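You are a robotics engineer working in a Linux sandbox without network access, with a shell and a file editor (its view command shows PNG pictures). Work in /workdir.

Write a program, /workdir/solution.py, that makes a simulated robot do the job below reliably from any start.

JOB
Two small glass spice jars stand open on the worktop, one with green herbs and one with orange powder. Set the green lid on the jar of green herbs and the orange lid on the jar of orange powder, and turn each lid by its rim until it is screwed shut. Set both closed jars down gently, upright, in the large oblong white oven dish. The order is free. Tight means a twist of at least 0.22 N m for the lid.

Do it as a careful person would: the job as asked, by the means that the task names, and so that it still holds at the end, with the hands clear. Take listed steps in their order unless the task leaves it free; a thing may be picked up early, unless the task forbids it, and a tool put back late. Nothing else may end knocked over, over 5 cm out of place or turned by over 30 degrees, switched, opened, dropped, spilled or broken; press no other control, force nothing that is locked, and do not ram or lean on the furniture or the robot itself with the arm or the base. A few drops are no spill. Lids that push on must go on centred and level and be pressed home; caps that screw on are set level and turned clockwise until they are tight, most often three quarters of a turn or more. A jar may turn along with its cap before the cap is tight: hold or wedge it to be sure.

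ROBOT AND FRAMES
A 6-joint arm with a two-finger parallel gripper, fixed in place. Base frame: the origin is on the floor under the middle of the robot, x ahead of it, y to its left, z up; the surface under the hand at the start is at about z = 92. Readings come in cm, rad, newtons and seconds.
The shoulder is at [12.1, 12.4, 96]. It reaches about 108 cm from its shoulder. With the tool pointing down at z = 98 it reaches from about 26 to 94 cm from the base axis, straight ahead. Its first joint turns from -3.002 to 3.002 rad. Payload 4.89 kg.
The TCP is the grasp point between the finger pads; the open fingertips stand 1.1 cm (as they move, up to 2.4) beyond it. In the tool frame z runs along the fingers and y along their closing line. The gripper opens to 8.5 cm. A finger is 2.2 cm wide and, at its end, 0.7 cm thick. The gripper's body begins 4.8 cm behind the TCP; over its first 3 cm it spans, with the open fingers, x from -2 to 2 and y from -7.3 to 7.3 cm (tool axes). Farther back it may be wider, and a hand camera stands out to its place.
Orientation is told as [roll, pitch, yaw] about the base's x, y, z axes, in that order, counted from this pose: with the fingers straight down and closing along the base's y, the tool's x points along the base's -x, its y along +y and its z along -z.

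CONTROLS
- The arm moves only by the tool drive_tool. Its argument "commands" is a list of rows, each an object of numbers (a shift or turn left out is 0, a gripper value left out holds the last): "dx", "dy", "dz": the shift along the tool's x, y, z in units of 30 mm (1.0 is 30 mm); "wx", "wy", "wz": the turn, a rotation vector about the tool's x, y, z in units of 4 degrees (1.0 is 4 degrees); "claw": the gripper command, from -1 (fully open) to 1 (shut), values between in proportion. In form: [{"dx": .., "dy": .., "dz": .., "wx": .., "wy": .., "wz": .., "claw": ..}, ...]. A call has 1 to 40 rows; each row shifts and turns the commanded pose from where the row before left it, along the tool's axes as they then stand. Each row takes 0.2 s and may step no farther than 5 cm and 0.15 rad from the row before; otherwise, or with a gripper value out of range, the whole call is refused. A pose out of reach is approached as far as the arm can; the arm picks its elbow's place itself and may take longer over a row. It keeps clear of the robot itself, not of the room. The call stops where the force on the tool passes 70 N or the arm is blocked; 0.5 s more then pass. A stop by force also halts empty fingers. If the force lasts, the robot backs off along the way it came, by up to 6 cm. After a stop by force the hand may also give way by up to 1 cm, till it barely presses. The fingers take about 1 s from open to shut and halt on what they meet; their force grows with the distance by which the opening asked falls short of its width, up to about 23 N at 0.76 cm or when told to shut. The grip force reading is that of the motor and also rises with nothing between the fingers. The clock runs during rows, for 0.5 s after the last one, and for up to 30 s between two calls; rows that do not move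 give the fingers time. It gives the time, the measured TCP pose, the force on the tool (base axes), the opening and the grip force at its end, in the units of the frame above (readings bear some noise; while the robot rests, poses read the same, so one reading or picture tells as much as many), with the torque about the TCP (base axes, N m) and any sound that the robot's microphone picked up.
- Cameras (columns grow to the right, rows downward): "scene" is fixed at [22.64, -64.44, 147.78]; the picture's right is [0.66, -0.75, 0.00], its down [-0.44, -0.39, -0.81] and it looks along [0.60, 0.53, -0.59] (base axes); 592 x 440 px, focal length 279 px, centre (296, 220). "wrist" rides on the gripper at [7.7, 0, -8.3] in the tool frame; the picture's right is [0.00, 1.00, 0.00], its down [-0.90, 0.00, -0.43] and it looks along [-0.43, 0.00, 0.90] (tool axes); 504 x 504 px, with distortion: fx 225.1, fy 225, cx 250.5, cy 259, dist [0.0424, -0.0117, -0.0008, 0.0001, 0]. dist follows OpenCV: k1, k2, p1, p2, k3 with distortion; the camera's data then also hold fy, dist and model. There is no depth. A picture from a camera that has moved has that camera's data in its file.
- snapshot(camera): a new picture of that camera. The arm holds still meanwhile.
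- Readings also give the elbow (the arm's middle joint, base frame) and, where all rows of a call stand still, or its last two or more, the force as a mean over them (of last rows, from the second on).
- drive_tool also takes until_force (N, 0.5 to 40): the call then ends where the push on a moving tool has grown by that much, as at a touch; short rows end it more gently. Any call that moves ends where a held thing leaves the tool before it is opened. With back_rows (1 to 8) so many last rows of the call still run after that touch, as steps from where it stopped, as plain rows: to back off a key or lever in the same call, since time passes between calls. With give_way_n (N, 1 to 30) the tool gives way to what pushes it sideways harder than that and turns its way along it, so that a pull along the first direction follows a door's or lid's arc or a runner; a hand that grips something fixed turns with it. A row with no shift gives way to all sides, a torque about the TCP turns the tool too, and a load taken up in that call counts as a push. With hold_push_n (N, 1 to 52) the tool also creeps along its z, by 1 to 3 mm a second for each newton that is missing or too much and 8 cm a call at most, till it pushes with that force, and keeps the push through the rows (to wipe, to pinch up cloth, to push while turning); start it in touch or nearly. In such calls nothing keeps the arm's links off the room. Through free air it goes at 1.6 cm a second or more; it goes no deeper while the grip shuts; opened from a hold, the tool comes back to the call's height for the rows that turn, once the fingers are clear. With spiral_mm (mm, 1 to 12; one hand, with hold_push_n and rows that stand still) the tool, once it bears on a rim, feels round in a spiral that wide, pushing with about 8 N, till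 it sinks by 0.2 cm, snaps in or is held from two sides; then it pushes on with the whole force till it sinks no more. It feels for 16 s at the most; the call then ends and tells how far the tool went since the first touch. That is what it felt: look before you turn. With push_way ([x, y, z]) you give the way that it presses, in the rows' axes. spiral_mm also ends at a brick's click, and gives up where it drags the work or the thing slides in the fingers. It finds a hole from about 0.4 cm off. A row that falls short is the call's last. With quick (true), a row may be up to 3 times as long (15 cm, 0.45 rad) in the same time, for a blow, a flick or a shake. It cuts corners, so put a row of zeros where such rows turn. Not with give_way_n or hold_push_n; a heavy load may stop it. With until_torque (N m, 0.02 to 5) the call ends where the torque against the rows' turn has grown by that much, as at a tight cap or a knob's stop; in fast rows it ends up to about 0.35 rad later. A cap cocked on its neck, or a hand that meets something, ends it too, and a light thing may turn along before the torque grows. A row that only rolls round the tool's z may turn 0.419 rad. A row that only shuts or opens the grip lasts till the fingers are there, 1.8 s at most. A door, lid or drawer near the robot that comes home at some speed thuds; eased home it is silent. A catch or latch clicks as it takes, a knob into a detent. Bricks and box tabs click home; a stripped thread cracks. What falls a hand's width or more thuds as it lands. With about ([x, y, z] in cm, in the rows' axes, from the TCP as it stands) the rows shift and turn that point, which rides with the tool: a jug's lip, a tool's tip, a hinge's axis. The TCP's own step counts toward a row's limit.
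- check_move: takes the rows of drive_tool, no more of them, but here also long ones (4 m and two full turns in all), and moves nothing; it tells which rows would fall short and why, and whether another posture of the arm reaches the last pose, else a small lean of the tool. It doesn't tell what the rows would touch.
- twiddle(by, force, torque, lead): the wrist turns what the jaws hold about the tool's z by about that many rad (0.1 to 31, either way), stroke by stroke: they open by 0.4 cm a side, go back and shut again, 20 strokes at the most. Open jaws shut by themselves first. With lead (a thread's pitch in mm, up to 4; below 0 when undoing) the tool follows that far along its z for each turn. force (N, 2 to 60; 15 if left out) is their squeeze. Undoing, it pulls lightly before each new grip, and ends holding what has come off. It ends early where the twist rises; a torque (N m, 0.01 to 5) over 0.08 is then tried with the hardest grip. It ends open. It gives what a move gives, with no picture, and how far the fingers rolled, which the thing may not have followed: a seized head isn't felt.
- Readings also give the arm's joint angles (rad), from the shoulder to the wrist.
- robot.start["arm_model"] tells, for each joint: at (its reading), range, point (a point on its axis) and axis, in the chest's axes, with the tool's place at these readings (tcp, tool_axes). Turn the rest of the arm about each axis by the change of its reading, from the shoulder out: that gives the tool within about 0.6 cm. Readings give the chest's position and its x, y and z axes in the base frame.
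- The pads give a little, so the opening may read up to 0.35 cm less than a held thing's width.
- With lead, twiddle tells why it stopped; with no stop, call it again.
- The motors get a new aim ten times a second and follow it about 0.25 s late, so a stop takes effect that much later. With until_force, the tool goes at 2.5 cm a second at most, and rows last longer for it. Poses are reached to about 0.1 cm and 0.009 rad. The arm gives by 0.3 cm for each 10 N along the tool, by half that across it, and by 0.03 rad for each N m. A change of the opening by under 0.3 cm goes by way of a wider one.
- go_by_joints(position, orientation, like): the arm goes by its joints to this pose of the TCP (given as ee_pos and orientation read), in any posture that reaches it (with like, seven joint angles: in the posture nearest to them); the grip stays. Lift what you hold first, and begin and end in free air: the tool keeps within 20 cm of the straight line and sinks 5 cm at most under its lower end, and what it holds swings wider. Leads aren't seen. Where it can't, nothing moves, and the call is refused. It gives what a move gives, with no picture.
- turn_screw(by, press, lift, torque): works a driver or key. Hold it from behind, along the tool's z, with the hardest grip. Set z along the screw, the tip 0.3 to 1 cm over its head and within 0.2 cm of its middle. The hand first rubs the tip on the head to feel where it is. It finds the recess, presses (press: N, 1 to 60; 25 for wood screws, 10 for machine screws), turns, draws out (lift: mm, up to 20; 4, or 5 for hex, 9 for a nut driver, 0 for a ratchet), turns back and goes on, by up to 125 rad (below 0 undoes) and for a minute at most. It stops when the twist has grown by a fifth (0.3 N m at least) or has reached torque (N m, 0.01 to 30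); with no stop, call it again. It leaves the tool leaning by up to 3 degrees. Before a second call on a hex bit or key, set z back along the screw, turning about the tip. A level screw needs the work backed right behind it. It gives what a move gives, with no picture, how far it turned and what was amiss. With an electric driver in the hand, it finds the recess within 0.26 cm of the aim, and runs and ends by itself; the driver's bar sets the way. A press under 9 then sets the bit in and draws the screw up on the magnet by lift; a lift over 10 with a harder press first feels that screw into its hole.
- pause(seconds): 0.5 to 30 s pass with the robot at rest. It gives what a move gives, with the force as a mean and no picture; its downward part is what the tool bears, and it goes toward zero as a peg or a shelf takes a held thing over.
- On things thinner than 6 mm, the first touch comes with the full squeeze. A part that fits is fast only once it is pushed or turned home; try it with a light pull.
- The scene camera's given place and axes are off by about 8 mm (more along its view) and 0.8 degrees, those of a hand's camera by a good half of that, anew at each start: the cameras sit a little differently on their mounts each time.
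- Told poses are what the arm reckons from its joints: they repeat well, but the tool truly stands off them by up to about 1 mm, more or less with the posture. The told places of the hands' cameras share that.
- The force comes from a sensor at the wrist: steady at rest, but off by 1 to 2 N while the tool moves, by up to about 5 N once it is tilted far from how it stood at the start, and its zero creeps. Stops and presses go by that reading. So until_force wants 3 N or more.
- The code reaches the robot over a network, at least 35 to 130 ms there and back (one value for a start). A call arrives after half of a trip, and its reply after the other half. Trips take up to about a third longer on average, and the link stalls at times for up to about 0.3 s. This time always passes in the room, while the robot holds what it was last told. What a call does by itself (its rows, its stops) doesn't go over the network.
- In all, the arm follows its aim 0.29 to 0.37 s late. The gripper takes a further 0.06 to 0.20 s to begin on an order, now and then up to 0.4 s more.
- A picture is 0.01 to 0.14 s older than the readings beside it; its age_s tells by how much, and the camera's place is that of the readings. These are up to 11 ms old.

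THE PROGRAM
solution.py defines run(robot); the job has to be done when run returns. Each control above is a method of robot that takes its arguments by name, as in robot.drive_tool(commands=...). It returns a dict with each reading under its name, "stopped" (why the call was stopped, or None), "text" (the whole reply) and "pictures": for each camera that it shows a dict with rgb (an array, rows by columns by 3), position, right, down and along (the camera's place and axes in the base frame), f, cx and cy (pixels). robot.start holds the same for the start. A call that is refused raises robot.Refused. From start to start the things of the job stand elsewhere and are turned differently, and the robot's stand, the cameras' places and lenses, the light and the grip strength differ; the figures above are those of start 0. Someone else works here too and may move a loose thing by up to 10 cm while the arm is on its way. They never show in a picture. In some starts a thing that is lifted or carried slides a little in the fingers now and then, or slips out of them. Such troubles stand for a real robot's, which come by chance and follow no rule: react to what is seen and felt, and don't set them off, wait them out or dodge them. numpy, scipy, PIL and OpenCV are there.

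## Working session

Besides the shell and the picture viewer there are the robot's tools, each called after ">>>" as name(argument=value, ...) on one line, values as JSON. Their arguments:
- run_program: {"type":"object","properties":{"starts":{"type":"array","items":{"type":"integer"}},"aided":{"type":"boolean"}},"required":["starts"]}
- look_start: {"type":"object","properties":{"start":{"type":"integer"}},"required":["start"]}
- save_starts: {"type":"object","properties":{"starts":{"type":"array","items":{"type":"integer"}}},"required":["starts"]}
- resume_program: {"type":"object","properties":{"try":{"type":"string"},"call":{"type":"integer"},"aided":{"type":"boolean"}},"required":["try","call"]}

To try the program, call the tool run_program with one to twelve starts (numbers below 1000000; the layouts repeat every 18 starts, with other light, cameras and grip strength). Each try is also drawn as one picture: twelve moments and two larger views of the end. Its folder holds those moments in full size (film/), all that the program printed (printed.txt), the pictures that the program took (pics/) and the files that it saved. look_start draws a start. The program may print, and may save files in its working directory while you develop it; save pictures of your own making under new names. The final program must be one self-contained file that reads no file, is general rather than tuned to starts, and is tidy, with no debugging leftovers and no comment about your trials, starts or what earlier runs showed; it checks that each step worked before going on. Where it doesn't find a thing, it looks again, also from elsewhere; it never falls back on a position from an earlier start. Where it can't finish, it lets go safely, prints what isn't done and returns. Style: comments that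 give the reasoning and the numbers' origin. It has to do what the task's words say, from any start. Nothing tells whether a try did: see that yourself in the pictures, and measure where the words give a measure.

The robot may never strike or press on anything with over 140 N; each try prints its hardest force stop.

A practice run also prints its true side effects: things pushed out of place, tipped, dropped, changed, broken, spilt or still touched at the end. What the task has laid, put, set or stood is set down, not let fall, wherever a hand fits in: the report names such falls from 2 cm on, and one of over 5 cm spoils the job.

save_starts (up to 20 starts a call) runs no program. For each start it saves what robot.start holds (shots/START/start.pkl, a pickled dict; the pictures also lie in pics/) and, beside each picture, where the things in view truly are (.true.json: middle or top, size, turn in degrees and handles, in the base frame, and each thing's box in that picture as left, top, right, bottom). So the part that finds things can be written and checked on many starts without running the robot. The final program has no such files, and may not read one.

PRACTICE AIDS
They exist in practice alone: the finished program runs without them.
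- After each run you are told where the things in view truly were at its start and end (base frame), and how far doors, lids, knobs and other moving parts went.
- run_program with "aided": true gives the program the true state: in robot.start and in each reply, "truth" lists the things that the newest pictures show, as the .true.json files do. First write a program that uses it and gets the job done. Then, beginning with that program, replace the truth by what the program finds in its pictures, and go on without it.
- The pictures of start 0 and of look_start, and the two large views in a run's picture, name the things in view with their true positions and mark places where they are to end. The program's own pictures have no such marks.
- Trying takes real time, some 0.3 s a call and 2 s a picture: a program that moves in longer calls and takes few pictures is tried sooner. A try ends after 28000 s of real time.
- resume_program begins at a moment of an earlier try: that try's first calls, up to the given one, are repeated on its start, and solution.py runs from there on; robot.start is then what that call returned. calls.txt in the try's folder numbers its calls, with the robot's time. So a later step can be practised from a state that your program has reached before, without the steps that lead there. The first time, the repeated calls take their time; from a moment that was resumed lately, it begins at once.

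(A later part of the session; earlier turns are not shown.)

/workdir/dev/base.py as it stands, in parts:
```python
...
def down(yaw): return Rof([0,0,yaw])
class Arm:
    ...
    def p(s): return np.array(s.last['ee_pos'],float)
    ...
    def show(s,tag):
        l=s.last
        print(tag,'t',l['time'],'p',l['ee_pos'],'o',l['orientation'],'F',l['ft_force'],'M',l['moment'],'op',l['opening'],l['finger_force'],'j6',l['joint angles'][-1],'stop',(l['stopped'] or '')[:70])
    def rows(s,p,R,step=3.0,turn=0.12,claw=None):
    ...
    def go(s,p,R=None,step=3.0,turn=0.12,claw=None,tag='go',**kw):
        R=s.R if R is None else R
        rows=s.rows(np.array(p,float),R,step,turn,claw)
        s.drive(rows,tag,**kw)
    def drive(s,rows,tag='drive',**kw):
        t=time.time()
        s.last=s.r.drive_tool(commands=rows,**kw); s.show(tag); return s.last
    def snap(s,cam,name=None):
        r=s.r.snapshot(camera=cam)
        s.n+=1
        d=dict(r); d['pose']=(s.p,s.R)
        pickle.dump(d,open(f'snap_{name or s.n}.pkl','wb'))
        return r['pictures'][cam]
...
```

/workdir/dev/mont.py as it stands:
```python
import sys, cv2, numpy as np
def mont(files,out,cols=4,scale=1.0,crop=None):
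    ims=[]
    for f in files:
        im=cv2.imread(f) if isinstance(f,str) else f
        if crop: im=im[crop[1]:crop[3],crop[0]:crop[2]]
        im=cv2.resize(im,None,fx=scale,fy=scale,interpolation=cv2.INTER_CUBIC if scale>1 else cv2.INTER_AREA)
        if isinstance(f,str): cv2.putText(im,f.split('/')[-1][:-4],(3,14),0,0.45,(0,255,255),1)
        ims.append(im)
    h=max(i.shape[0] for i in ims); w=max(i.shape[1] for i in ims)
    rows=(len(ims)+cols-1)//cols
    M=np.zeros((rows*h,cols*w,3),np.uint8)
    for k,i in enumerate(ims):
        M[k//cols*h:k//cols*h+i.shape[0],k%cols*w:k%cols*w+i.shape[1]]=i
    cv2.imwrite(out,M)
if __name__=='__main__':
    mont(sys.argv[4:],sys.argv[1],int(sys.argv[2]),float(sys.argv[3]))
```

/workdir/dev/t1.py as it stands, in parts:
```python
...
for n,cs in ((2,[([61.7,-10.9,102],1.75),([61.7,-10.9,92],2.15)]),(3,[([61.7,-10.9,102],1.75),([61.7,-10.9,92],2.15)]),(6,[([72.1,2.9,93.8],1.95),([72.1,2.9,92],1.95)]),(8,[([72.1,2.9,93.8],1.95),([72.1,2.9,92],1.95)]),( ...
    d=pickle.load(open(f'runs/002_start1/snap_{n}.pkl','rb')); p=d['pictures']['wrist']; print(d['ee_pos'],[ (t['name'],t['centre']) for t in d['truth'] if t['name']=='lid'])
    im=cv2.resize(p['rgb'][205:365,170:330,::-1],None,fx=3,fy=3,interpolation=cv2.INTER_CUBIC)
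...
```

View /workdir/dev/o.png

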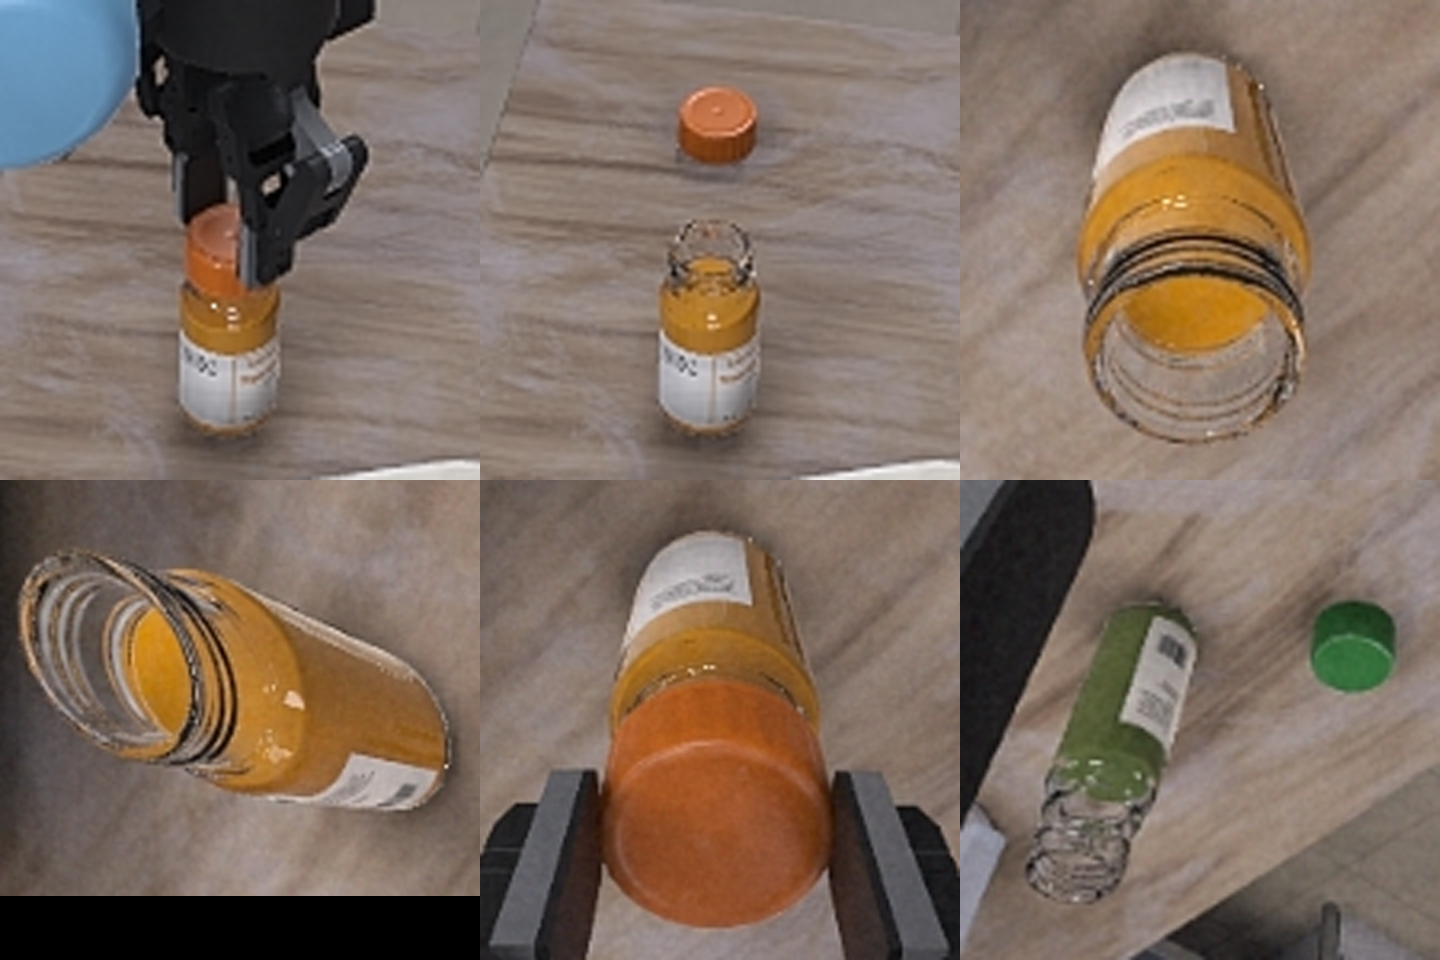

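```bash
cd /workdir; sed -i "s/print(d\['ee_pos'\],/print(list(d),d['text'][:300],d['pose'][0],/" dev/t1.py; python3 dev/t1.py
```

```text
['stopped', 'text', 'taken', 'truth', 'pictures', 'pose'] taken [ 61.69 -10.89 105.  ] [('lid', [72.1, 2.9, 92.9]), ('lid', [88.4, -13.4, 92.9])]
['stopped', 'text', 'taken', 'truth', 'pictures', 'pose'] taken [ 61.69 -10.89 104.95] [('lid', [72.1, 2.9, 92.9]), ('lid', [88.4, -13.4, 92.9])]
['stopped', 'text', 'taken', 'truth', 'pictures', 'pose'] taken [72.17  2.88 95.1 ] [('lid', [72.1, 2.9, 92.9]), ('lid', [88.4, -13.4, 92.9])]
['stopped', 'text', 'taken', 'truth', 'pictures', 'pose'] taken [72.15  2.89 94.58] [('lid', [72.1, 2.9, 92.9]), ('lid', [88.4, -13.4, 92.9])]
['stopped', 'text', 'taken', 'truth', 'pictures', 'pose'] taken [ 72.07   2.93 107.91] [('lid', [72.1, 2.9, 106.3]), ('lid', [88.4, -13.4, 92.9])]
['stopped', 'text', 'taken', 'truth', 'pictures', 'pose'] taken [ 61.65 -10.88 104.31] [('lid', [61.6, -10.9, 101.8]), ('lid', [88.4, -13.4, 92.9])]
```

View /workdir/dev/o.png

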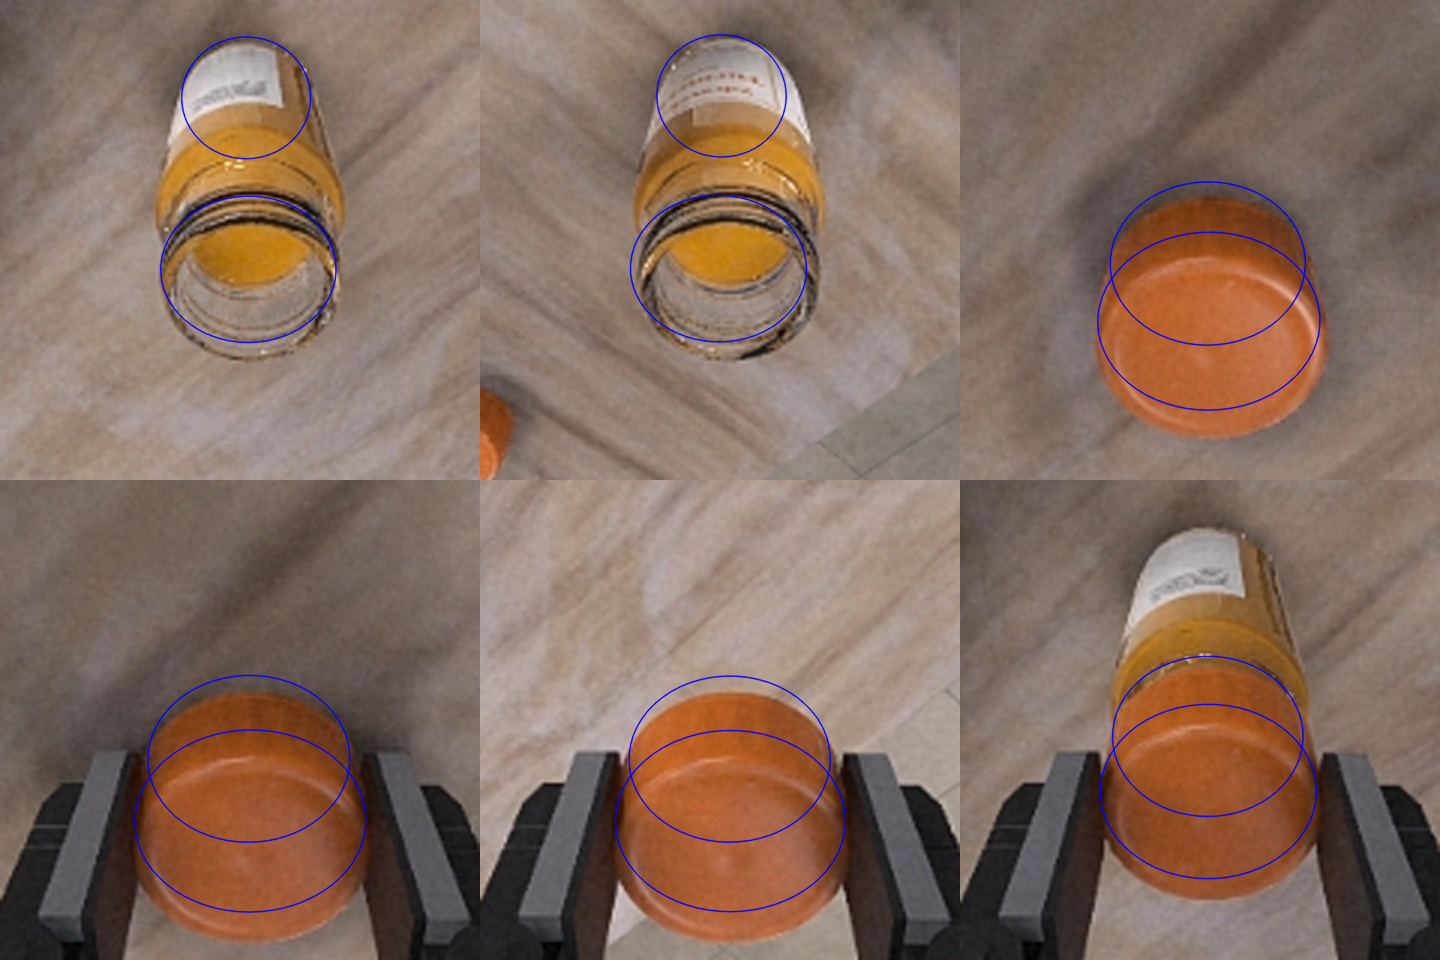

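```bash
cd /workdir; python3 -c "
import pickle
for n in (9,10,11,12,13):
    d=pickle.load(open(f'runs/002_start1/snap_{n}.pkl','rb')); print(d['pose'][0],[t for t in d['truth'] if t['name']=='lid' and t['centre'][2]>95])
"
```

```text
[ 72.07   2.93 107.91] [{'name': 'lid', 'centre': [72.1, 2.9, 106.3], 'size': [3.9, 3.9, 1.8], 'yaw': -46.0, 'tilt': 0, 'foot_top_z': [105.3, 107.2]}]
[ 61.75 -10.91 108.07] [{'name': 'lid', 'centre': [61.7, -10.9, 105.5], 'size': [3.9, 3.9, 1.8], 'yaw': -50.0, 'tilt': 1, 'foot_top_z': [104.6, 106.4]}]
[ 61.66 -10.95 104.48] [{'name': 'lid', 'centre': [61.7, -10.9, 101.9], 'size': [3.9, 3.9, 1.8], 'yaw': -49.0, 'tilt': 0, 'foot_top_z': [101.0, 102.8]}]
[ 61.66 -10.95 104.48] [{'name': 'lid', 'centre': [61.7, -10.9, 101.9], 'size': [3.9, 3.9, 1.8], 'yaw': -49.0, 'tilt': 0, 'foot_top_z': [101.0, 102.9]}]
[ 61.65 -10.88 104.31] [{'name': 'lid', 'centre': [61.6, -10.9, 101.8], 'size': [3.9, 3.9, 1.8], 'yaw': -49.0, 'tilt': 0, 'foot_top_z': [100.8, 102.7]}]
```

```bash
cd /workdir; python3 - <<'EOF'
s=open('dev/base.py').read()
s=s.replace("""        print(tag,'t',l['time'],'p',l['ee_pos'],'o',l['orientation'],'F',l['ft_force'],'M',l['moment'],'op',l['opening'],l['finger_force'],'j6',l['joint angles'][-1],'stop',(l['stopped'] or '')[:70])""",
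"""        ls=l['text'].split('\\n'); ex=[x[:110] for x in ls if x.split(':')[0] not in ('time','ee_pos','orientation','ft_force','moment','opening','finger_force','joint angles','elbow','chest position','chest axes','mean force',"joints allow a turn about the tool's z of")]
        print(tag,l['time'],l['ee_pos'],l['orientation'],'F',l['ft_force'],'Mz',l['moment'][2],'op',l['opening'],l['finger_force'],'j6',l['joint angles'][-1],ex or '',end=' ')
        out=[(t['name'][0],*t['centre'],t['yaw'],t['tilt']) for t in l.get('truth',[]) if t['name']!='oven dish' and np.hypot(*(np.array(t['centre'][:2])-s.p[:2]))<3]
        print(out)
        cur={}
        for t in l.get('truth',[]):
            c=np.array(t['centre'])
            if s.known and np.hypot(*(c[:2]-s.p[:2]))>3 and min(np.linalg.norm(c-k) for k in s.known)>0.5: print('   !!MOVED',t['name'],t['centre'],t['yaw'],t['tilt'])
        s.known=s.known+[np.array(t['centre']) for t in l.get('truth',[])]""")
s=s.replace("s.n=0","s.n=0; s.known=[]")
s=s.replace("""        d=dict(r); d['pose']=(s.p,s.R)""","""        d=dict(r); d['pose']=(s.p,s.R); s.last=dict(s.last); s.last['truth']=r.get('truth',[]); s.known+=[np.array(t['centre']) for t in r.get('truth',[])]""")
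s=s.replace("s.drive(rows,tag,**kw)\n","return s.drive(rows,tag,**kw)\n")
open('dev/base.py','w').write(s)
EOF
cat dev/base.py > solution.py; cat >> solution.py <<'EOF'
def claw(w): return 1-2*w/8.5
def run(robot):
    a=Arm(robot)
    rng=np.random.default_rng(int(abs(a.p[0])*100))
    a.go([62,-8,124],down(0),tag='survey'); a.snap('wrist')
    a.go([62,-25,124],down(-0.8),tag='survey'); a.snap('wrist')
    a.go([62,-14,128],down(0),tag='survey'); a.snap('wrist')
    def get(name,near):
        L=[t for t in a.last['truth'] if t['name']==name]
        return min(L,key=lambda t:np.hypot(t['centre'][0]-near[0],t['centre'][1]-near[1]))
    l=np.array(get('lid',[60,10])['centre']); j=np.array(get('spice jar',[60,10])['centre'])
    yaw=0.0
    for k in range(3):
        a.go([l[0],l[1],108],down(yaw),claw=claw(6),tag='overlid'); l=np.array(get('lid',l)['centre'])
        a.go([l[0],l[1],98],down(yaw),tag='down'); l=np.array(get('lid',l)['centre'])
        a.go([l[0],l[1],94.5],down(yaw),step=1.5,tag='down')
        a.drive([{'claw':1}],'close')
        for z in (97,101,107):
            a.go([l[0],l[1],z],down(yaw),tag='lift')
        if a.last['opening']>3: break
        l=np.array(get('lid',l)['centre'])
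    j=np.array(get('spice jar',j)['centre'])
    yaw=np.arctan2(j[1],j[0]-6)-0.2+2.8
    a.go([j[0],j[1],107],down(yaw),tag='overjar'); j=np.array(get('spice jar',j)['centre'])
    a.go([j[0],j[1],106],down(yaw),tag='overjar'); j=np.array(get('spice jar',j)['centre'])
    off=rng.choice([0.15,0.25,0.35,0.5]); ang=rng.uniform(0,6.28); o=off*np.array([np.cos(ang),np.sin(ang)]); print('OFFSET',off,o)
    a.go([j[0]+o[0],j[1]+o[1],105.8],down(yaw),tag='off')
    a.go([j[0]+o[0],j[1]+o[1],102],down(yaw),step=0.2,until_force=4,tag='touch')
    a.drive([{}]*3,'push8',hold_push_n=8)
    for i in range(3):
        a.drive([{'wz':5}]*4,'turn',hold_push_n=12)
    a.drive([{}]*2,'push50',hold_push_n=50)
    for i in range(4):
        a.drive([{'wz':2}]*3,'tight',hold_push_n=50)
    a.go(a.p+[0,0,0.05],tag='relax')
    a.drive([{'claw':claw(6.5)}],'open')
    j=np.array(get('spice jar',j)['centre'])
    a.go([j[0],j[1],107],tag='up')
    a.go([j[0],j[1],107],down(yaw-2.8),turn=0.14,tag='unwind')
    for k in range(3):
        j=np.array(get('spice jar',j)['centre'])
        a.go([j[0],j[1],107],tag='over')
        a.go([j[0],j[1],99],step=2,tag='down')
        a.drive([{'claw':1}],'close')
        for z in (100.5,103,106,111):
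            a.go([j[0],j[1],z],tag='lift')
        if a.last['opening']>3: break
        a.drive([{'claw':claw(6.5)}],'open')
    d=np.array(get('oven dish',j)['centre'])
    a.go([d[0],d[1],111],tag='carry')
    a.go([d[0],d[1],103],tag='down')
    a.go([d[0],d[1],98],step=0.3,until_force=4,tag='touch')
    a.drive([{'claw':claw(6.5)}],'open')
    a.go([d[0],d[1],112],tag='up'); a.snap('wrist')
EOF
```

```text
(no output)
```

>>> run_program(starts=[0,2,3,4,5,6,7,8], aided=true)

```text
start 0: the program crashed; ended at 61 s after 38 calls; force stops 0; side effects: spice jar is still touched; picture: runs/005_start0/film.png
truly, at the start (base frame, cm): spice jar middle [81.4, -14.1, 97.0], turned -74.0 degrees; spice jar middle [75.0, -2.4, 97.0], turned -159.0 degrees; oven dish middle [64.3, -43.6, 95.0], turned 147.0 degrees
truly, at the end (base frame, cm): spice jar middle [81.4, -14.1, 97.0], turned -74.0 degrees; spice jar middle [64.3, -43.7, 108.9], turned -19.0 degrees; oven dish middle [64.3, -43.6, 95.0], turned 147.0 degrees; sweet pepper tuna can ring pull middle [91.6, -60.4, 100.4], turned to -0.0 degrees (shut 0.0, open 95.0); sweet pepper tuna can lid middle [92.4, -60.7, 100.2], turned -51.0 degrees; ring-pull sweet pepper tuna can middle [92.4, -60.7, 98.4], turned -51.0 degrees; ring-pull hot pepper tuna can middle [92.4, -60.7, 94.1], turned -47.0 degrees; unsalted corn tuna can lid middle [98.8, -64.9, 95.9], turned -49.0 degrees; ring-pull unsalted corn tuna can middle [98.8, -64.9, 94.1], turned -49.0 degrees; measuring jug middle [105.5, -33.2, 98.3], turned -51.0 degrees
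truly, parts that move: sweet pepper tuna can ring pull turns from 0 (shut) to 95 (open) degrees: -0 at the start, -0 to -0 on the way, -0 at the end
2 op 6.53 0.0 j6 3.06  []
   !!MOVED lid [79.2, -3.4, 92.9] 33.0 180
up 42.8 [71.59, -4.0, 107.03] [0.002, 0.0, 2.986] F [0.8, 0.0, 0.5] Mz 0.0 op 6.53 0.1 j6 3.032  [('s', 71.7, -4.2, 97.0, -19.0, 0)]
unwind 48.7 [71.56, -4.13, 107.02] [-0.002, -0.001, -0.236] F [-0.4, -0.3, 0.6] Mz 0.0 op 6.53 0.1 j6 -0.031  [('s', 71.7, -4.2, 97.0, -19.0, 0)]
over 49.6 [71.72, -4.15, 106.98] [-0.002, -0.001, -0.237] F [-0.7, -0.3, 0.4] Mz 0.0 op 6.53 0.0 j6 -0.031  [('s', 71.7, -4.2, 97.0, -19.0, 0)]
down 51.1 [71.69, -4.18, 99.0] [-0.002, 0.0, -0.237] F [0.2, -0.2, 0.4] Mz 0.01 op 6.53 0.0 j6 -0.031  [('s', 71.7, -4.2, 97.0, -19.0, 0)]
close 53.3 [71.68, -4.18, 99.01] [-0.002, -0.001, -0.237] F [0.0, 0.2, 0.1] Mz 0.01 op 4.29 22.8 j6 -0.031  [('s', 71.7, -4.2, 97.0, -19.0, 0)]
lift 54.2 [71.73, -4.24, 100.43] [0.0, -0.001, -0.236] F [-0.5, -0.2, -1.0] Mz 0.0 op 4.29 22.7 j6 -0.033  [('s', 71.7, -4.3, 98.5, -19.0, 0)]
lift 55.1 [71.69, -4.18, 103.14] [0.0, -0.001, -0.237] F [-0.3, 0.4, -1.2] Mz 0.0 op 4.29 22.4 j6 -0.031  [('s', 71.7, -4.2, 101.1, -19.0, 0)]
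lift 56.0 [71.68, -4.18, 105.92] [0.0, 0.0, -0.237] F [-0.8, -1.0, -1.1] Mz -0.01 op 4.29 23.3 j6 -0.031  [('s', 71.7, -4.2, 103.9, -19.0, 0)]
lift 57.1 [71.76, -4.25, 110.98] [0.0, 0.0, -0.236] F [-0.2, -0.1, -1.6] Mz 0.0 op 4.29 22.9 j6 -0.033  [('s', 71.8, -4.3, 109.0, -19.0, 0)]
carry 60.6 [64.27, -43.72, 110.94] [0.0, -0.001, -0.237] F [-0.4, 0.3, -1.4] Mz 0.0 op 4.29 22.8 j6 -0.592  [('s', 64.3, -43.7, 108.9, -19.0, 0)]
Traceback (most recent call last):
  File "solution.py", line 107, in run
    a.go([d[0],d[1],111],tag='carry')
    ~~~~^^^^^^^^^^^^^^^^^^^^^^^^^^^^^
  File "solution.py", line 38, in go
    return s.drive(rows,tag,**kw)
           ~~~~~~~^^^^^^^^^^^^^^^
  File "solution.py", line 41, in drive
    s.last=s.r.drive_tool(commands=rows,**kw); s.show(tag); return s.last
                                               ~~~~~~^^^^^
  File "solution.py", line 21, in show
    if s.known and np.hypot(*(c[:2]-s.p[:2]))>3 and min(np.linalg.norm(c-k) for k in s.known)>0.5: print('   !!MOVED',t['name'],t['centre'],t['yaw'],t['tilt'])
                                                                                                                                            ~^^^^^^^
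KeyError: 'yaw'

start 2: the program crashed; ended at 9 s after 7 calls; force stops 0; side effects: none; picture: runs/005_start2/film.png
truly, at the start (base frame, cm): spice jar middle [84.5, -17.0, 97.0], turned 89.0 degrees; spice jar middle [56.4, -5.4, 97.0], turned -127.0 degrees; oven dish middle [52.1, -35.4, 95.0], turned -93.0 degrees; lid middle [65.0, 9.9, 92.9], turned -45.0 degrees; lid middle [81.3, -6.3, 92.9], turned -45.0 degrees
truly, at the end (base frame, cm): spice jar middle [84.5, -17.0, 97.0], turned 89.0 degrees; spice jar middle [56.4, -5.4, 97.0], turned -127.0 degrees; oven dish middle [52.1, -35.4, 95.0], turned -93.0 degrees; lid middle [65.0, 9.9, 92.9], turned -45.0 degrees; lid middle [81.3, -6.3, 92.9], turned -45.0 degrees; cutlery drawer middle [71.0, -13.8, 76.6], slid to 0.0 (shut 0.0, open 40.0)
truly, parts that move: sweet pepper tuna can ring pull turns from 0 (shut) to 95 (open) degrees: -0 at the start, -0 to -0 on the way, -0 at the end; cutlery drawer slides from 0 (shut) to 400 (open) mm: 0 at the start, 0 to 0 on the way, 0 at the end
survey 1.5 [62.05, -7.97, 123.99] [-0.002, 0.0, 0.0] F [-0.6, 0.4, -0.1] Mz -0.01 op 8.52 0.0 j6 -0.38  []
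survey 3.6 [61.96, -25.08, 123.97] [0.0, 0.0, -0.803] F [-0.3, 0.0, -0.4] Mz -0.01 op 8.52 0.2 j6 0.161  []
   !!MOVED measuring jug [94.9, -29.6, 98.3] -51.0 0
   !!MOVED sweet pepper tuna can lid [81.8, -57.1, 100.2] -51.0 0
survey 5.7 [62.01, -13.93, 128.12] [-0.001, 0.002, 0.003] F [-0.4, 0.0, 0.2] Mz -0.01 op 8.52 0.1 j6 -0.48  []
overlid 8.6 [65.01, 10.02, 108.03] [0.002, 0.0, 0.002] F [-0.3, 0.2, 0.0] Mz 0.01 op 6.04 0.1 j6 -0.059  [('l', 65.0, 9.9, 92.9, -45.0, 0)]
Traceback (most recent call last):
  File "solution.py", line 71, in run
    a.go([l[0],l[1],108],down(yaw),claw=claw(6),tag='overlid'); l=np.array(get('lid',l)['centre'])
    ~~~~^^^^^^^^^^^^^^^^^^^^^^^^^^^^^^^^^^^^^^^^^^^^^^^^^^^^^^
  File "solution.py", line 38, in go
    return s.drive(rows,tag,**kw)
           ~~~~~~~^^^^^^^^^^^^^^^
  File "solution.py", line 41, in drive
    s.last=s.r.drive_tool(commands=rows,**kw); s.show(tag); return s.last
                                               ~~~~~~^^^^^
  File "solution.py", line 21, in show
    if s.known and np.hypot(*(c[:2]-s.p[:2]))>3 and min(np.linalg.norm(c-k) for k in s.known)>0.5: print('   !!MOVED',t['name'],t['centre'],t['yaw'],t['tilt'])
                                                                                                                                            ~^^^^^^^
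KeyError: 'yaw'

start 3: the program crashed; ended at 9 s after 7 calls; force stops 0; side effects: none; picture: runs/005_start3/film.png
truly, at the start (base frame, cm): spice jar middle [91.6, -24.2, 97.0], turned -151.0 degrees; spice jar middle [73.1, -18.5, 97.0], turned -172.0 degrees; oven dish middle [52.2, -51.0, 95.0], turned -1.0 degrees; lid middle [72.1, 2.9, 92.9], turned -45.0 degrees; lid middle [88.4, -13.4, 92.9], turned -45.0 degrees
truly, at the end (base frame, cm): spice jar middle [91.6, -24.2, 97.0], turned -151.0 degrees; spice jar middle [73.1, -18.5, 97.0], turned -172.0 degrees; oven dish middle [52.2, -51.0, 95.0], turned -1.0 degrees; lid middle [72.1, 2.9, 92.9], turned -45.0 degrees; lid middle [88.4, -13.4, 92.9], turned -45.0 degrees; cutlery drawer middle [78.1, -20.9, 76.6], slid to 0.0 (shut 0.0, open 40.0)
truly, parts that move: cutlery drawer slides from 0 (shut) to 400 (open) mm: 0 at the start, 0 to 0 on the way, 0 at the end
survey 1.9 [62.07, -8.04, 124.0] [-0.002, 0.002, 0.003] F [-0.1, 0.3, 0.6] Mz -0.01 op 8.51 0.2 j6 -0.382  []
survey 4.3 [61.93, -24.96, 123.95] [0.003, 0.002, -0.803] F [0.0, -0.1, 0.0] Mz 0.01 op 8.51 0.0 j6 0.161  []
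survey 6.5 [61.96, -13.98, 128.07] [-0.003, -0.002, 0.0] F [0.1, -0.3, -0.1] Mz 0.0 op 8.51 0.1 j6 -0.478  []
overlid 9.4 [72.11, 2.85, 107.92] [0.002, 0.002, -0.001] F [-0.1, -0.5, 0.1] Mz 0.01 op 6.04 0.1 j6 -0.161  [('l', 72.1, 2.9, 92.9, -45.0, 0)]
Traceback (most recent call last):
  File "solution.py", line 71, in run
    a.go([l[0],l[1],108],down(yaw),claw=claw(6),tag='overlid'); l=np.array(get('lid',l)['centre'])
    ~~~~^^^^^^^^^^^^^^^^^^^^^^^^^^^^^^^^^^^^^^^^^^^^^^^^^^^^^^
  File "solution.py", line 38, in go
    return s.drive(rows,tag,**kw)
           ~~~~~~~^^^^^^^^^^^^^^^
  File "solution.py", line 41, in drive
    s.last=s.r.drive_tool(commands=rows,**kw); s.show(tag); return s.last
                                               ~~~~~~^^^^^
  File "solution.py", line 21, in show
    if s.known and np.hypot(*(c[:2]-s.p[:2]))>3 and min(np.linalg.norm(c-k) for k in s.known)>0.5: print('   !!MOVED',t['name'],t['centre'],t['yaw'],t['tilt'])
                                                                                                                                            ~^^^^^^^
KeyError: 'yaw'

start 4: the program crashed; ended at 11 s after 7 calls; force stops 0; side effects: none; picture: runs/005_start4/film.png
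truly, at the start (base frame, cm): spice jar middle [70.4, -18.4, 97.0], turned -140.0 degrees; spice jar middle [68.2, -5.1, 97.0], turned -79.0 degrees; oven dish middle [55.4, -29.9, 95.0], turned -33.0 degrees; lid middle [65.0, 9.9, 92.9], turned -45.0 degrees
truly, at the end (base frame, cm): spice jar middle [70.4, -18.4, 97.0], turned -140.0 degrees; spice jar middle [68.2, -5.1, 97.0], turned -79.0 degrees; oven dish middle [55.4, -29.9, 95.0], turned -33.0 degrees; lid middle [65.0, 9.9, 92.9], turned -45.0 degrees; lid middle [81.3, -6.3, 92.9], turned -45.0 degrees; cutlery drawer middle [71.0, -13.8, 76.6], slid to 0.0 (shut 0.0, open 40.0)
truly, parts that move: sweet pepper tuna can ring pull turns from 0 (shut) to 95 (open) degrees: -0 at the start, -0 to -0 on the way, -0 at the end; cutlery drawer slides from 0 (shut) to 400 (open) mm: 0 at the start, 0 to 0 on the way, 0 at the end
survey 3.3 [62.02, -8.1, 123.99] [0.002, -0.002, 0.0] F [0.1, 0.0, -0.2] Mz 0.0 op 8.53 0.1 j6 -0.384  []
survey 5.7 [61.99, -25.01, 123.96] [-0.002, 0.002, -0.799] F [-0.1, 0.5, -0.3] Mz 0.0 op 8.53 0.0 j6 0.159  []
   !!MOVED measuring jug [94.9, -29.6, 98.3] -51.0 0
survey 7.8 [61.99, -13.92, 128.06] [-0.004, 0.0, -0.002] F [-0.6, -0.3, -0.7] Mz 0.0 op 8.53 0.1 j6 -0.475  []
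overlid 10.8 [65.03, 10.01, 108.04] [-0.004, 0.002, -0.004] F [-0.2, -0.8, -0.2] Mz 0.0 op 6.05 0.1 j6 -0.052  [('l', 65.0, 9.9, 92.9, -45.0, 0)]
Traceback (most recent call last):
  File "solution.py", line 71, in run
    a.go([l[0],l[1],108],down(yaw),claw=claw(6),tag='overlid'); l=np.array(get('lid',l)['centre'])
    ~~~~^^^^^^^^^^^^^^^^^^^^^^^^^^^^^^^^^^^^^^^^^^^^^^^^^^^^^^
  File "solution.py", line 38, in go
    return s.drive(rows,tag,**kw)
           ~~~~~~~^^^^^^^^^^^^^^^
  File "solution.py", line 41, in drive
    s.last=s.r.drive_tool(commands=rows,**kw); s.show(tag); return s.last
                                               ~~~~~~^^^^^
  File "solution.py", line 21, in show
    if s.known and np.hypot(*(c[:2]-s.p[:2]))>3 and min(np.linalg.norm(c-k) for k in s.known)>0.5: print('   !!MOVED',t['name'],t['centre'],t['yaw'],t['tilt'])
                                                                                                                                            ~^^^^^^^
KeyError: 'yaw'

start 5: the program ran to its end; ended at 67 s after 43 calls; force stops 0; side effects: none; picture: runs/005_start5/film.png
truly, at the start (base frame, cm): spice jar middle [78.8, -10.1, 97.0], turned -63.0 degrees; spice jar middle [71.1, -3.9, 97.0], turned 119.0 degrees; oven dish middle [50.7, -21.4, 95.0], turned -165.0 degrees
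truly, at the end (base frame, cm): spice jar middle [78.8, -10.1, 97.0], turned -63.0 degrees; spice jar middle [50.7, -21.4, 97.6], turned -148.0 degrees; oven dish middle [50.7, -21.4, 95.0], turned -165.0 degrees; lid middle [74.4, 3.6, 92.9], turned -120.0 degrees; lid middle [88.4, -6.3, 92.9], turned -45.0 degrees
 39.5 [71.49, -3.65, 103.97] [0.03, 0.009, 2.958] F [-4.6, -0.3, 49.2] Mz -0.09 op 4.07 28.9 j6 3.074  [('s', 72.2, -5.2, 97.2, -146.0, 11), ('l', 71.3, -3.6, 102.7, 121.0, 15)]
open 41.9 [71.55, -3.64, 104.08] [0.031, 0.007, 2.96] F [0.6, -0.1, -0.2] Mz 0.0 op 6.51 0.0 j6 3.074  [('s', 73.2, -5.0, 97.0, -147.0, 0)]
   !!MOVED lid [74.5, 3.5, 93.1] -127.0 175
up 42.9 [73.09, -5.03, 104.4] [-0.002, -0.007, 2.96] F [-0.5, -0.5, -0.2] Mz -0.02 op 6.51 0.1 j6 3.047  [('s', 73.2, -5.0, 97.0, -147.0, 0)]
unwind 48.0 [73.14, -5.05, 107.02] [0.0, -0.003, -0.255] F [-0.1, -0.4, -0.1] Mz -0.01 op 6.51 0.1 j6 -0.021  [('s', 73.2, -5.0, 97.0, -147.0, 0)]
over 48.9 [73.15, -5.05, 107.01] [0.0, -0.004, -0.258] F [0.0, -0.6, 0.2] Mz -0.02 op 6.51 0.0 j6 -0.017  [('s', 73.2, -5.0, 97.0, -147.0, 0)]
down 50.6 [73.22, -4.97, 99.0] [0.0, -0.004, -0.258] F [-0.3, -0.2, 0.5] Mz 0.01 op 6.51 0.0 j6 -0.016  [('s', 73.2, -5.0, 97.0, -147.0, 0)]
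close 52.6 [73.22, -4.98, 99.02] [0.0, -0.004, -0.258] F [-0.3, -0.3, 0.3] Mz 0.0 op 4.2 28.2 j6 -0.017  [('s', 73.2, -4.9, 97.0, -148.0, 0)]
lift 53.5 [73.23, -4.98, 100.52] [0.0, -0.004, -0.258] F [0.1, 0.2, -1.2] Mz -0.02 op 4.2 28.5 j6 -0.016  [('s', 73.2, -4.9, 98.5, -148.0, 0)]
lift 54.4 [73.11, -5.0, 102.97] [0.0, -0.004, -0.258] F [-0.2, -0.1, -2.1] Mz -0.02 op 4.2 28.6 j6 -0.017  [('s', 73.1, -5.0, 100.9, -148.0, 0)]
lift 55.5 [73.23, -4.99, 105.97] [0.0, -0.002, -0.258] F [-0.4, -0.5, -1.3] Mz -0.01 op 4.2 28.6 j6 -0.016  [('s', 73.2, -4.9, 104.0, -148.0, 0)]
lift 56.5 [73.22, -4.98, 111.02] [0.0, -0.002, -0.258] F [-0.2, -0.2, -1.8] Mz -0.02 op 4.2 28.8 j6 -0.016  [('s', 73.2, -4.9, 109.0, -148.0, 0)]
carry 59.2 [50.72, -21.41, 110.94] [0.0, -0.004, -0.258] F [-0.2, 0.3, -1.0] Mz 0.01 op 4.2 28.2 j6 -0.464  [('s', 50.7, -21.4, 108.9, -148.0, 0)]
down 60.5 [50.71, -21.36, 102.97] [0.0, -0.004, -0.258] F [-0.3, -0.5, -1.0] Mz 0.0 op 4.2 28.7 j6 -0.463  [('s', 50.7, -21.3, 101.0, -148.0, 0)]
touch 63.9 [50.72, -21.4, 99.61] [0.0, -0.004, -0.258] F [-0.2, -0.2, 0.3] Mz -0.01 op 4.2 28.5 j6 -0.463 ['stopped in row 14: the force on the tool changed by as much as was asked; the commanded pose now lies on the r'] [('s', 50.7, -21.3, 97.6, -148.0, 0)]
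open 65.3 [50.72, -21.4, 99.61] [0.0, -0.004, -0.258] F [-0.6, -0.2, 0.1] Mz -0.01 op 6.51 0.2 j6 -0.463  [('s', 50.7, -21.4, 97.6, -148.0, 0)]
up 67.0 [50.67, -21.31, 112.06] [-0.002, -0.006, -0.258] F [-0.1, -0.5, 0.1] Mz -0.01 op 6.51 0.1 j6 -0.463  [('s', 50.7, -21.4, 97.6, -148.0, 0)]

start 6: the program crashed; ended at 11 s after 7 calls; force stops 0; side effects: none; picture: runs/005_start6/film.png
truly, at the start (base frame, cm): spice jar middle [82.6, -22.8, 97.0], turned -158.0 degrees; spice jar middle [80.5, -6.9, 97.0], turned 136.0 degrees; oven dish middle [43.0, -38.6, 95.0], turned -59.0 degrees
truly, at the end (base frame, cm): spice jar middle [82.6, -22.8, 97.0], turned -158.0 degrees; spice jar middle [80.5, -6.9, 97.0], turned 136.0 degrees; oven dish middle [43.0, -38.6, 95.0], turned -59.0 degrees; lid middle [72.1, 9.9, 92.9], turned -45.0 degrees; lid middle [88.4, -6.4, 92.9], turned -45.0 degrees; cutlery drawer middle [78.1, -13.9, 76.6], slid to 0.0 (shut 0.0, open 40.0)
truly, parts that move: cutlery drawer slides from 0 (shut) to 400 (open) mm: 0 at the start, 0 to 0 on the way, 0 at the end
survey 3.7 [62.05, -7.98, 124.0] [0.002, 0.002, 0.0] F [1.0, -0.2, -0.1] Mz 0.03 op 8.53 0.1 j6 -0.38  []
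survey 5.9 [61.99, -25.01, 124.12] [0.003, -0.003, -0.797] F [0.1, 0.4, 0.2] Mz 0.01 op 8.53 0.1 j6 0.155  []
survey 8.0 [62.02, -13.92, 127.92] [-0.005, 0.003, -0.007] F [0.2, 0.2, 0.1] Mz 0.01 op 8.53 0.1 j6 -0.469  []
overlid 11.0 [72.07, 10.03, 108.08] [-0.002, -0.002, 0.0] F [0.0, 0.6, 0.2] Mz 0.02 op 6.04 0.0 j6 -0.051  [('l', 72.1, 9.9, 92.9, -45.0, 0)]
Traceback (most recent call last):
  File "solution.py", line 71, in run
    a.go([l[0],l[1],108],down(yaw),claw=claw(6),tag='overlid'); l=np.array(get('lid',l)['centre'])
    ~~~~^^^^^^^^^^^^^^^^^^^^^^^^^^^^^^^^^^^^^^^^^^^^^^^^^^^^^^
  File "solution.py", line 38, in go
    return s.drive(rows,tag,**kw)
           ~~~~~~~^^^^^^^^^^^^^^^
  File "solution.py", line 41, in drive
    s.last=s.r.drive_tool(commands=rows,**kw); s.show(tag); return s.last
                                               ~~~~~~^^^^^
  File "solution.py", line 21, in show
    if s.known and np.hypot(*(c[:2]-s.p[:2]))>3 and min(np.linalg.norm(c-k) for k in s.known)>0.5: print('   !!MOVED',t['name'],t['centre'],t['yaw'],t['tilt'])
                                                                                                                                            ~^^^^^^^
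KeyError: 'yaw'

start 7: the program crashed; ended at 86 s after 55 calls; force stops 0; side effects: spice jar tipped; picture: runs/005_start7/film.png
truly, at the start (base frame, cm): spice jar middle [86.8, -22.0, 97.0], turned 44.0 degrees; spice jar middle [77.6, -4.8, 97.0], turned 47.0 degrees; oven dish middle [55.9, -43.1, 95.0], turned -160.0 degrees; lid middle [68.6, 6.4, 92.9], turned -45.0 degrees
truly, at the end (base frame, cm): spice jar middle [86.8, -22.0, 97.0], turned 44.0 degrees; spice jar middle [70.9, -4.8, 94.2], turned 86.0 degrees; oven dish middle [55.9, -43.1, 95.0], turned -160.0 degrees; sweet pepper tuna can ring pull middle [84.5, -60.3, 100.4], turned to -0.0 degrees (shut 0.0, open 95.0); sweet pepper tuna can lid middle [85.4, -60.6, 100.2], turned -51.0 degrees; ring-pull sweet pepper tuna can middle [85.4, -60.6, 98.4], turned -51.0 degrees; ring-pull hot pepper tuna can middle [85.4, -60.7, 94.1], turned -47.0 degrees
truly, parts that move: sweet pepper tuna can ring pull turns from 0 (shut) to 95 (open) degrees: -0 at the start, -0 to -0 on the way, -0 at the end
2] 86.0 90
lift 70.1 [77.89, -5.28, 110.89] [0.002, -0.005, -0.276] F [-0.2, -0.1, -0.1] Mz -0.03 op 0.0 20.1 j6 0.016  []
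open 71.8 [77.89, -5.28, 110.89] [0.002, -0.003, -0.276] F [0.0, 0.2, -0.2] Mz -0.02 op 6.52 0.1 j6 0.016  []
over 73.2 [70.89, -4.81, 106.99] [0.002, -0.005, -0.276] F [0.2, 0.1, 0.2] Mz 0.0 op 6.47 0.0 j6 -0.007  [('s', 70.9, -4.8, 94.2, 86.0, 90)]
down 74.7 [70.91, -4.76, 98.96] [0.002, -0.003, -0.276] F [0.2, -0.3, 0.3] Mz 0.01 op 6.47 0.1 j6 -0.005  [('s', 70.9, -4.8, 94.2, 86.0, 90)]
close 76.4 [70.96, -4.79, 98.98] [0.002, -0.003, -0.276] F [0.5, 0.0, 0.2] Mz -0.01 op 0.0 20.4 j6 -0.005  [('s', 70.9, -4.8, 94.2, 86.0, 90)]
lift 77.3 [70.87, -4.86, 100.53] [0.002, -0.003, -0.276] F [0.0, 0.1, -0.3] Mz -0.03 op 0.0 20.1 j6 -0.007  [('s', 70.9, -4.8, 94.2, 86.0, 90)]
lift 78.2 [70.9, -4.78, 103.03] [0.002, -0.005, -0.276] F [-0.2, 0.0, -0.1] Mz -0.02 op 0.0 20.2 j6 -0.005  [('s', 70.9, -4.8, 94.2, 86.0, 90)]
lift 79.2 [70.91, -4.74, 106.0] [0.002, -0.005, -0.276] F [-0.4, 0.3, -0.1] Mz -0.02 op 0.0 20.7 j6 -0.005  [('s', 70.9, -4.8, 94.2, 86.0, 90)]
lift 80.3 [70.83, -4.83, 110.92] [0.002, -0.003, -0.276] F [0.2, -0.2, -0.3] Mz -0.01 op 0.0 20.5 j6 -0.007  [('s', 70.9, -4.8, 94.2, 86.0, 90)]
open 82.2 [70.84, -4.83, 110.93] [0.002, -0.003, -0.276] F [0.2, -0.1, -0.1] Mz -0.03 op 6.52 0.1 j6 -0.007  [('s', 70.9, -4.8, 94.2, 86.0, 90)]
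carry 85.8 [55.99, -43.07, 111.04] [0.004, -0.003, -0.276] F [0.5, 0.7, 0.3] Mz 0.0 op 6.52 0.0 j6 -0.642  []
Traceback (most recent call last):
  File "solution.py", line 107, in run
    a.go([d[0],d[1],111],tag='carry')
    ~~~~^^^^^^^^^^^^^^^^^^^^^^^^^^^^^
  File "solution.py", line 38, in go
    return s.drive(rows,tag,**kw)
           ~~~~~~~^^^^^^^^^^^^^^^
  File "solution.py", line 41, in drive
    s.last=s.r.drive_tool(commands=rows,**kw); s.show(tag); return s.last
                                               ~~~~~~^^^^^
  File "solution.py", line 21, in show
    if s.known and np.hypot(*(c[:2]-s.p[:2]))>3 and min(np.linalg.norm(c-k) for k in s.known)>0.5: print('   !!MOVED',t['name'],t['centre'],t['yaw'],t['tilt'])
                                                                                                                                            ~^^^^^^^
KeyError: 'yaw'

start 8: the program ran to its end; ended at 90 s after 60 calls; force stops 0; side effects: spice jar tipped; picture: runs/005_start8/film.png
truly, at the start (base frame, cm): spice jar middle [70.4, -32.2, 97.0], turned 159.0 degrees; spice jar middle [73.5, -17.7, 97.0], turned -117.0 degrees; oven dish middle [38.3, -35.5, 95.0], turned 125.0 degrees; lid middle [68.6, -0.7, 92.9], turned -45.0 degrees; lid middle [84.9, -16.9, 92.9], turned -45.0 degrees
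truly, at the end (base frame, cm): spice jar middle [70.4, -32.2, 97.0], turned 159.0 degrees; spice jar middle [78.9, -14.9, 94.1], turned 114.0 degrees; oven dish middle [38.3, -35.5, 95.0], turned 125.0 degrees; lid middle [70.6, -19.5, 92.9], turned 117.0 degrees
1 op 0.0 31.6 j6 0.08  [('s', 78.9, -14.9, 94.1, 114.0, 90)]
lift 63.1 [78.81, -14.88, 100.51] [-0.002, -0.003, -0.463] F [0.4, -0.2, -0.3] Mz -0.01 op 0.0 31.4 j6 0.08  [('s', 78.9, -14.9, 94.1, 114.0, 90)]
lift 64.0 [78.93, -14.89, 103.01] [-0.002, -0.003, -0.463] F [0.5, -0.6, -0.1] Mz 0.0 op 0.0 30.7 j6 0.08  [('s', 78.9, -14.9, 94.1, 114.0, 90)]
lift 64.9 [78.9, -14.86, 105.99] [-0.002, -0.003, -0.463] F [0.0, 0.1, -0.1] Mz 0.01 op 0.0 31.1 j6 0.08  [('s', 78.9, -14.9, 94.1, 114.0, 90)]
lift 66.0 [78.95, -14.94, 111.02] [-0.002, -0.005, -0.463] F [0.2, -0.4, 0.0] Mz 0.0 op 0.0 31.2 j6 0.08  [('s', 78.9, -14.9, 94.1, 114.0, 90)]
open 67.9 [78.95, -14.93, 111.02] [-0.002, -0.003, -0.463] F [0.3, -0.1, -0.2] Mz -0.01 op 6.56 0.0 j6 0.08  [('s', 78.9, -14.9, 94.1, 114.0, 90)]
over 69.1 [78.87, -14.87, 106.98] [-0.002, -0.003, -0.463] F [0.1, -0.1, 0.4] Mz 0.02 op 6.56 0.2 j6 0.08  [('s', 78.9, -14.9, 94.1, 114.0, 90)]
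down 70.6 [78.95, -14.97, 98.97] [-0.002, -0.003, -0.463] F [0.1, -0.5, 0.2] Mz 0.0 op 6.56 0.0 j6 0.079  [('s', 78.9, -14.9, 94.1, 114.0, 90)]
close 72.5 [78.95, -14.96, 98.97] [-0.002, -0.003, -0.463] F [0.1, -0.1, 0.6] Mz 0.01 op 0.0 32.0 j6 0.079  [('s', 78.9, -14.9, 94.1, 114.0, 90)]
lift 73.4 [78.85, -14.88, 100.55] [-0.002, -0.003, -0.461] F [0.0, 0.0, -0.8] Mz 0.01 op 0.0 32.5 j6 0.08  [('s', 78.9, -14.9, 94.1, 114.0, 90)]
lift 74.3 [78.89, -14.89, 102.96] [-0.002, -0.005, -0.462] F [0.2, -0.1, -0.1] Mz 0.01 op 0.0 32.2 j6 0.08  [('s', 78.9, -14.9, 94.1, 114.0, 90)]
lift 75.4 [78.9, -14.87, 105.94] [-0.002, -0.003, -0.462] F [0.3, -0.1, -0.1] Mz 0.0 op 0.0 32.5 j6 0.08  [('s', 78.9, -14.9, 94.1, 114.0, 90)]
lift 76.5 [78.94, -14.89, 111.07] [-0.002, -0.005, -0.462] F [0.2, -0.2, -0.4] Mz -0.01 op 0.0 32.2 j6 0.08  [('s', 78.9, -14.9, 94.1, 114.0, 90)]
open 78.2 [78.92, -14.9, 111.06] [-0.002, -0.005, -0.462] F [0.5, 0.0, 0.0] Mz 0.01 op 6.48 0.0 j6 0.08  [('s', 78.9, -14.9, 94.1, 114.0, 90)]
carry 82.2 [38.35, -35.58, 111.12] [0.0, -0.007, -0.462] F [0.4, -0.3, 0.0] Mz 0.03 op 6.48 0.0 j6 -0.656  []
down 83.5 [38.26, -35.55, 102.95] [-0.002, -0.004, -0.463] F [-0.3, 0.0, 0.3] Mz 0.02 op 6.48 0.0 j6 -0.656  []
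touch 87.6 [38.28, -35.51, 98.02] [-0.002, -0.005, -0.463] F [0.1, 0.2, 0.7] Mz 0.03 op 6.48 0.1 j6 -0.654  []
open 88.5 [38.28, -35.52, 98.02] [-0.002, -0.005, -0.463] F [0.4, 0.1, 0.6] Mz 0.03 op 6.48 0.1 j6 -0.654  []
up 90.2 [38.34, -35.49, 112.04] [-0.002, -0.005, -0.463] F [0.3, 0.2, -0.8] Mz 0.0 op 6.48 0.1 j6 -0.653  []
```

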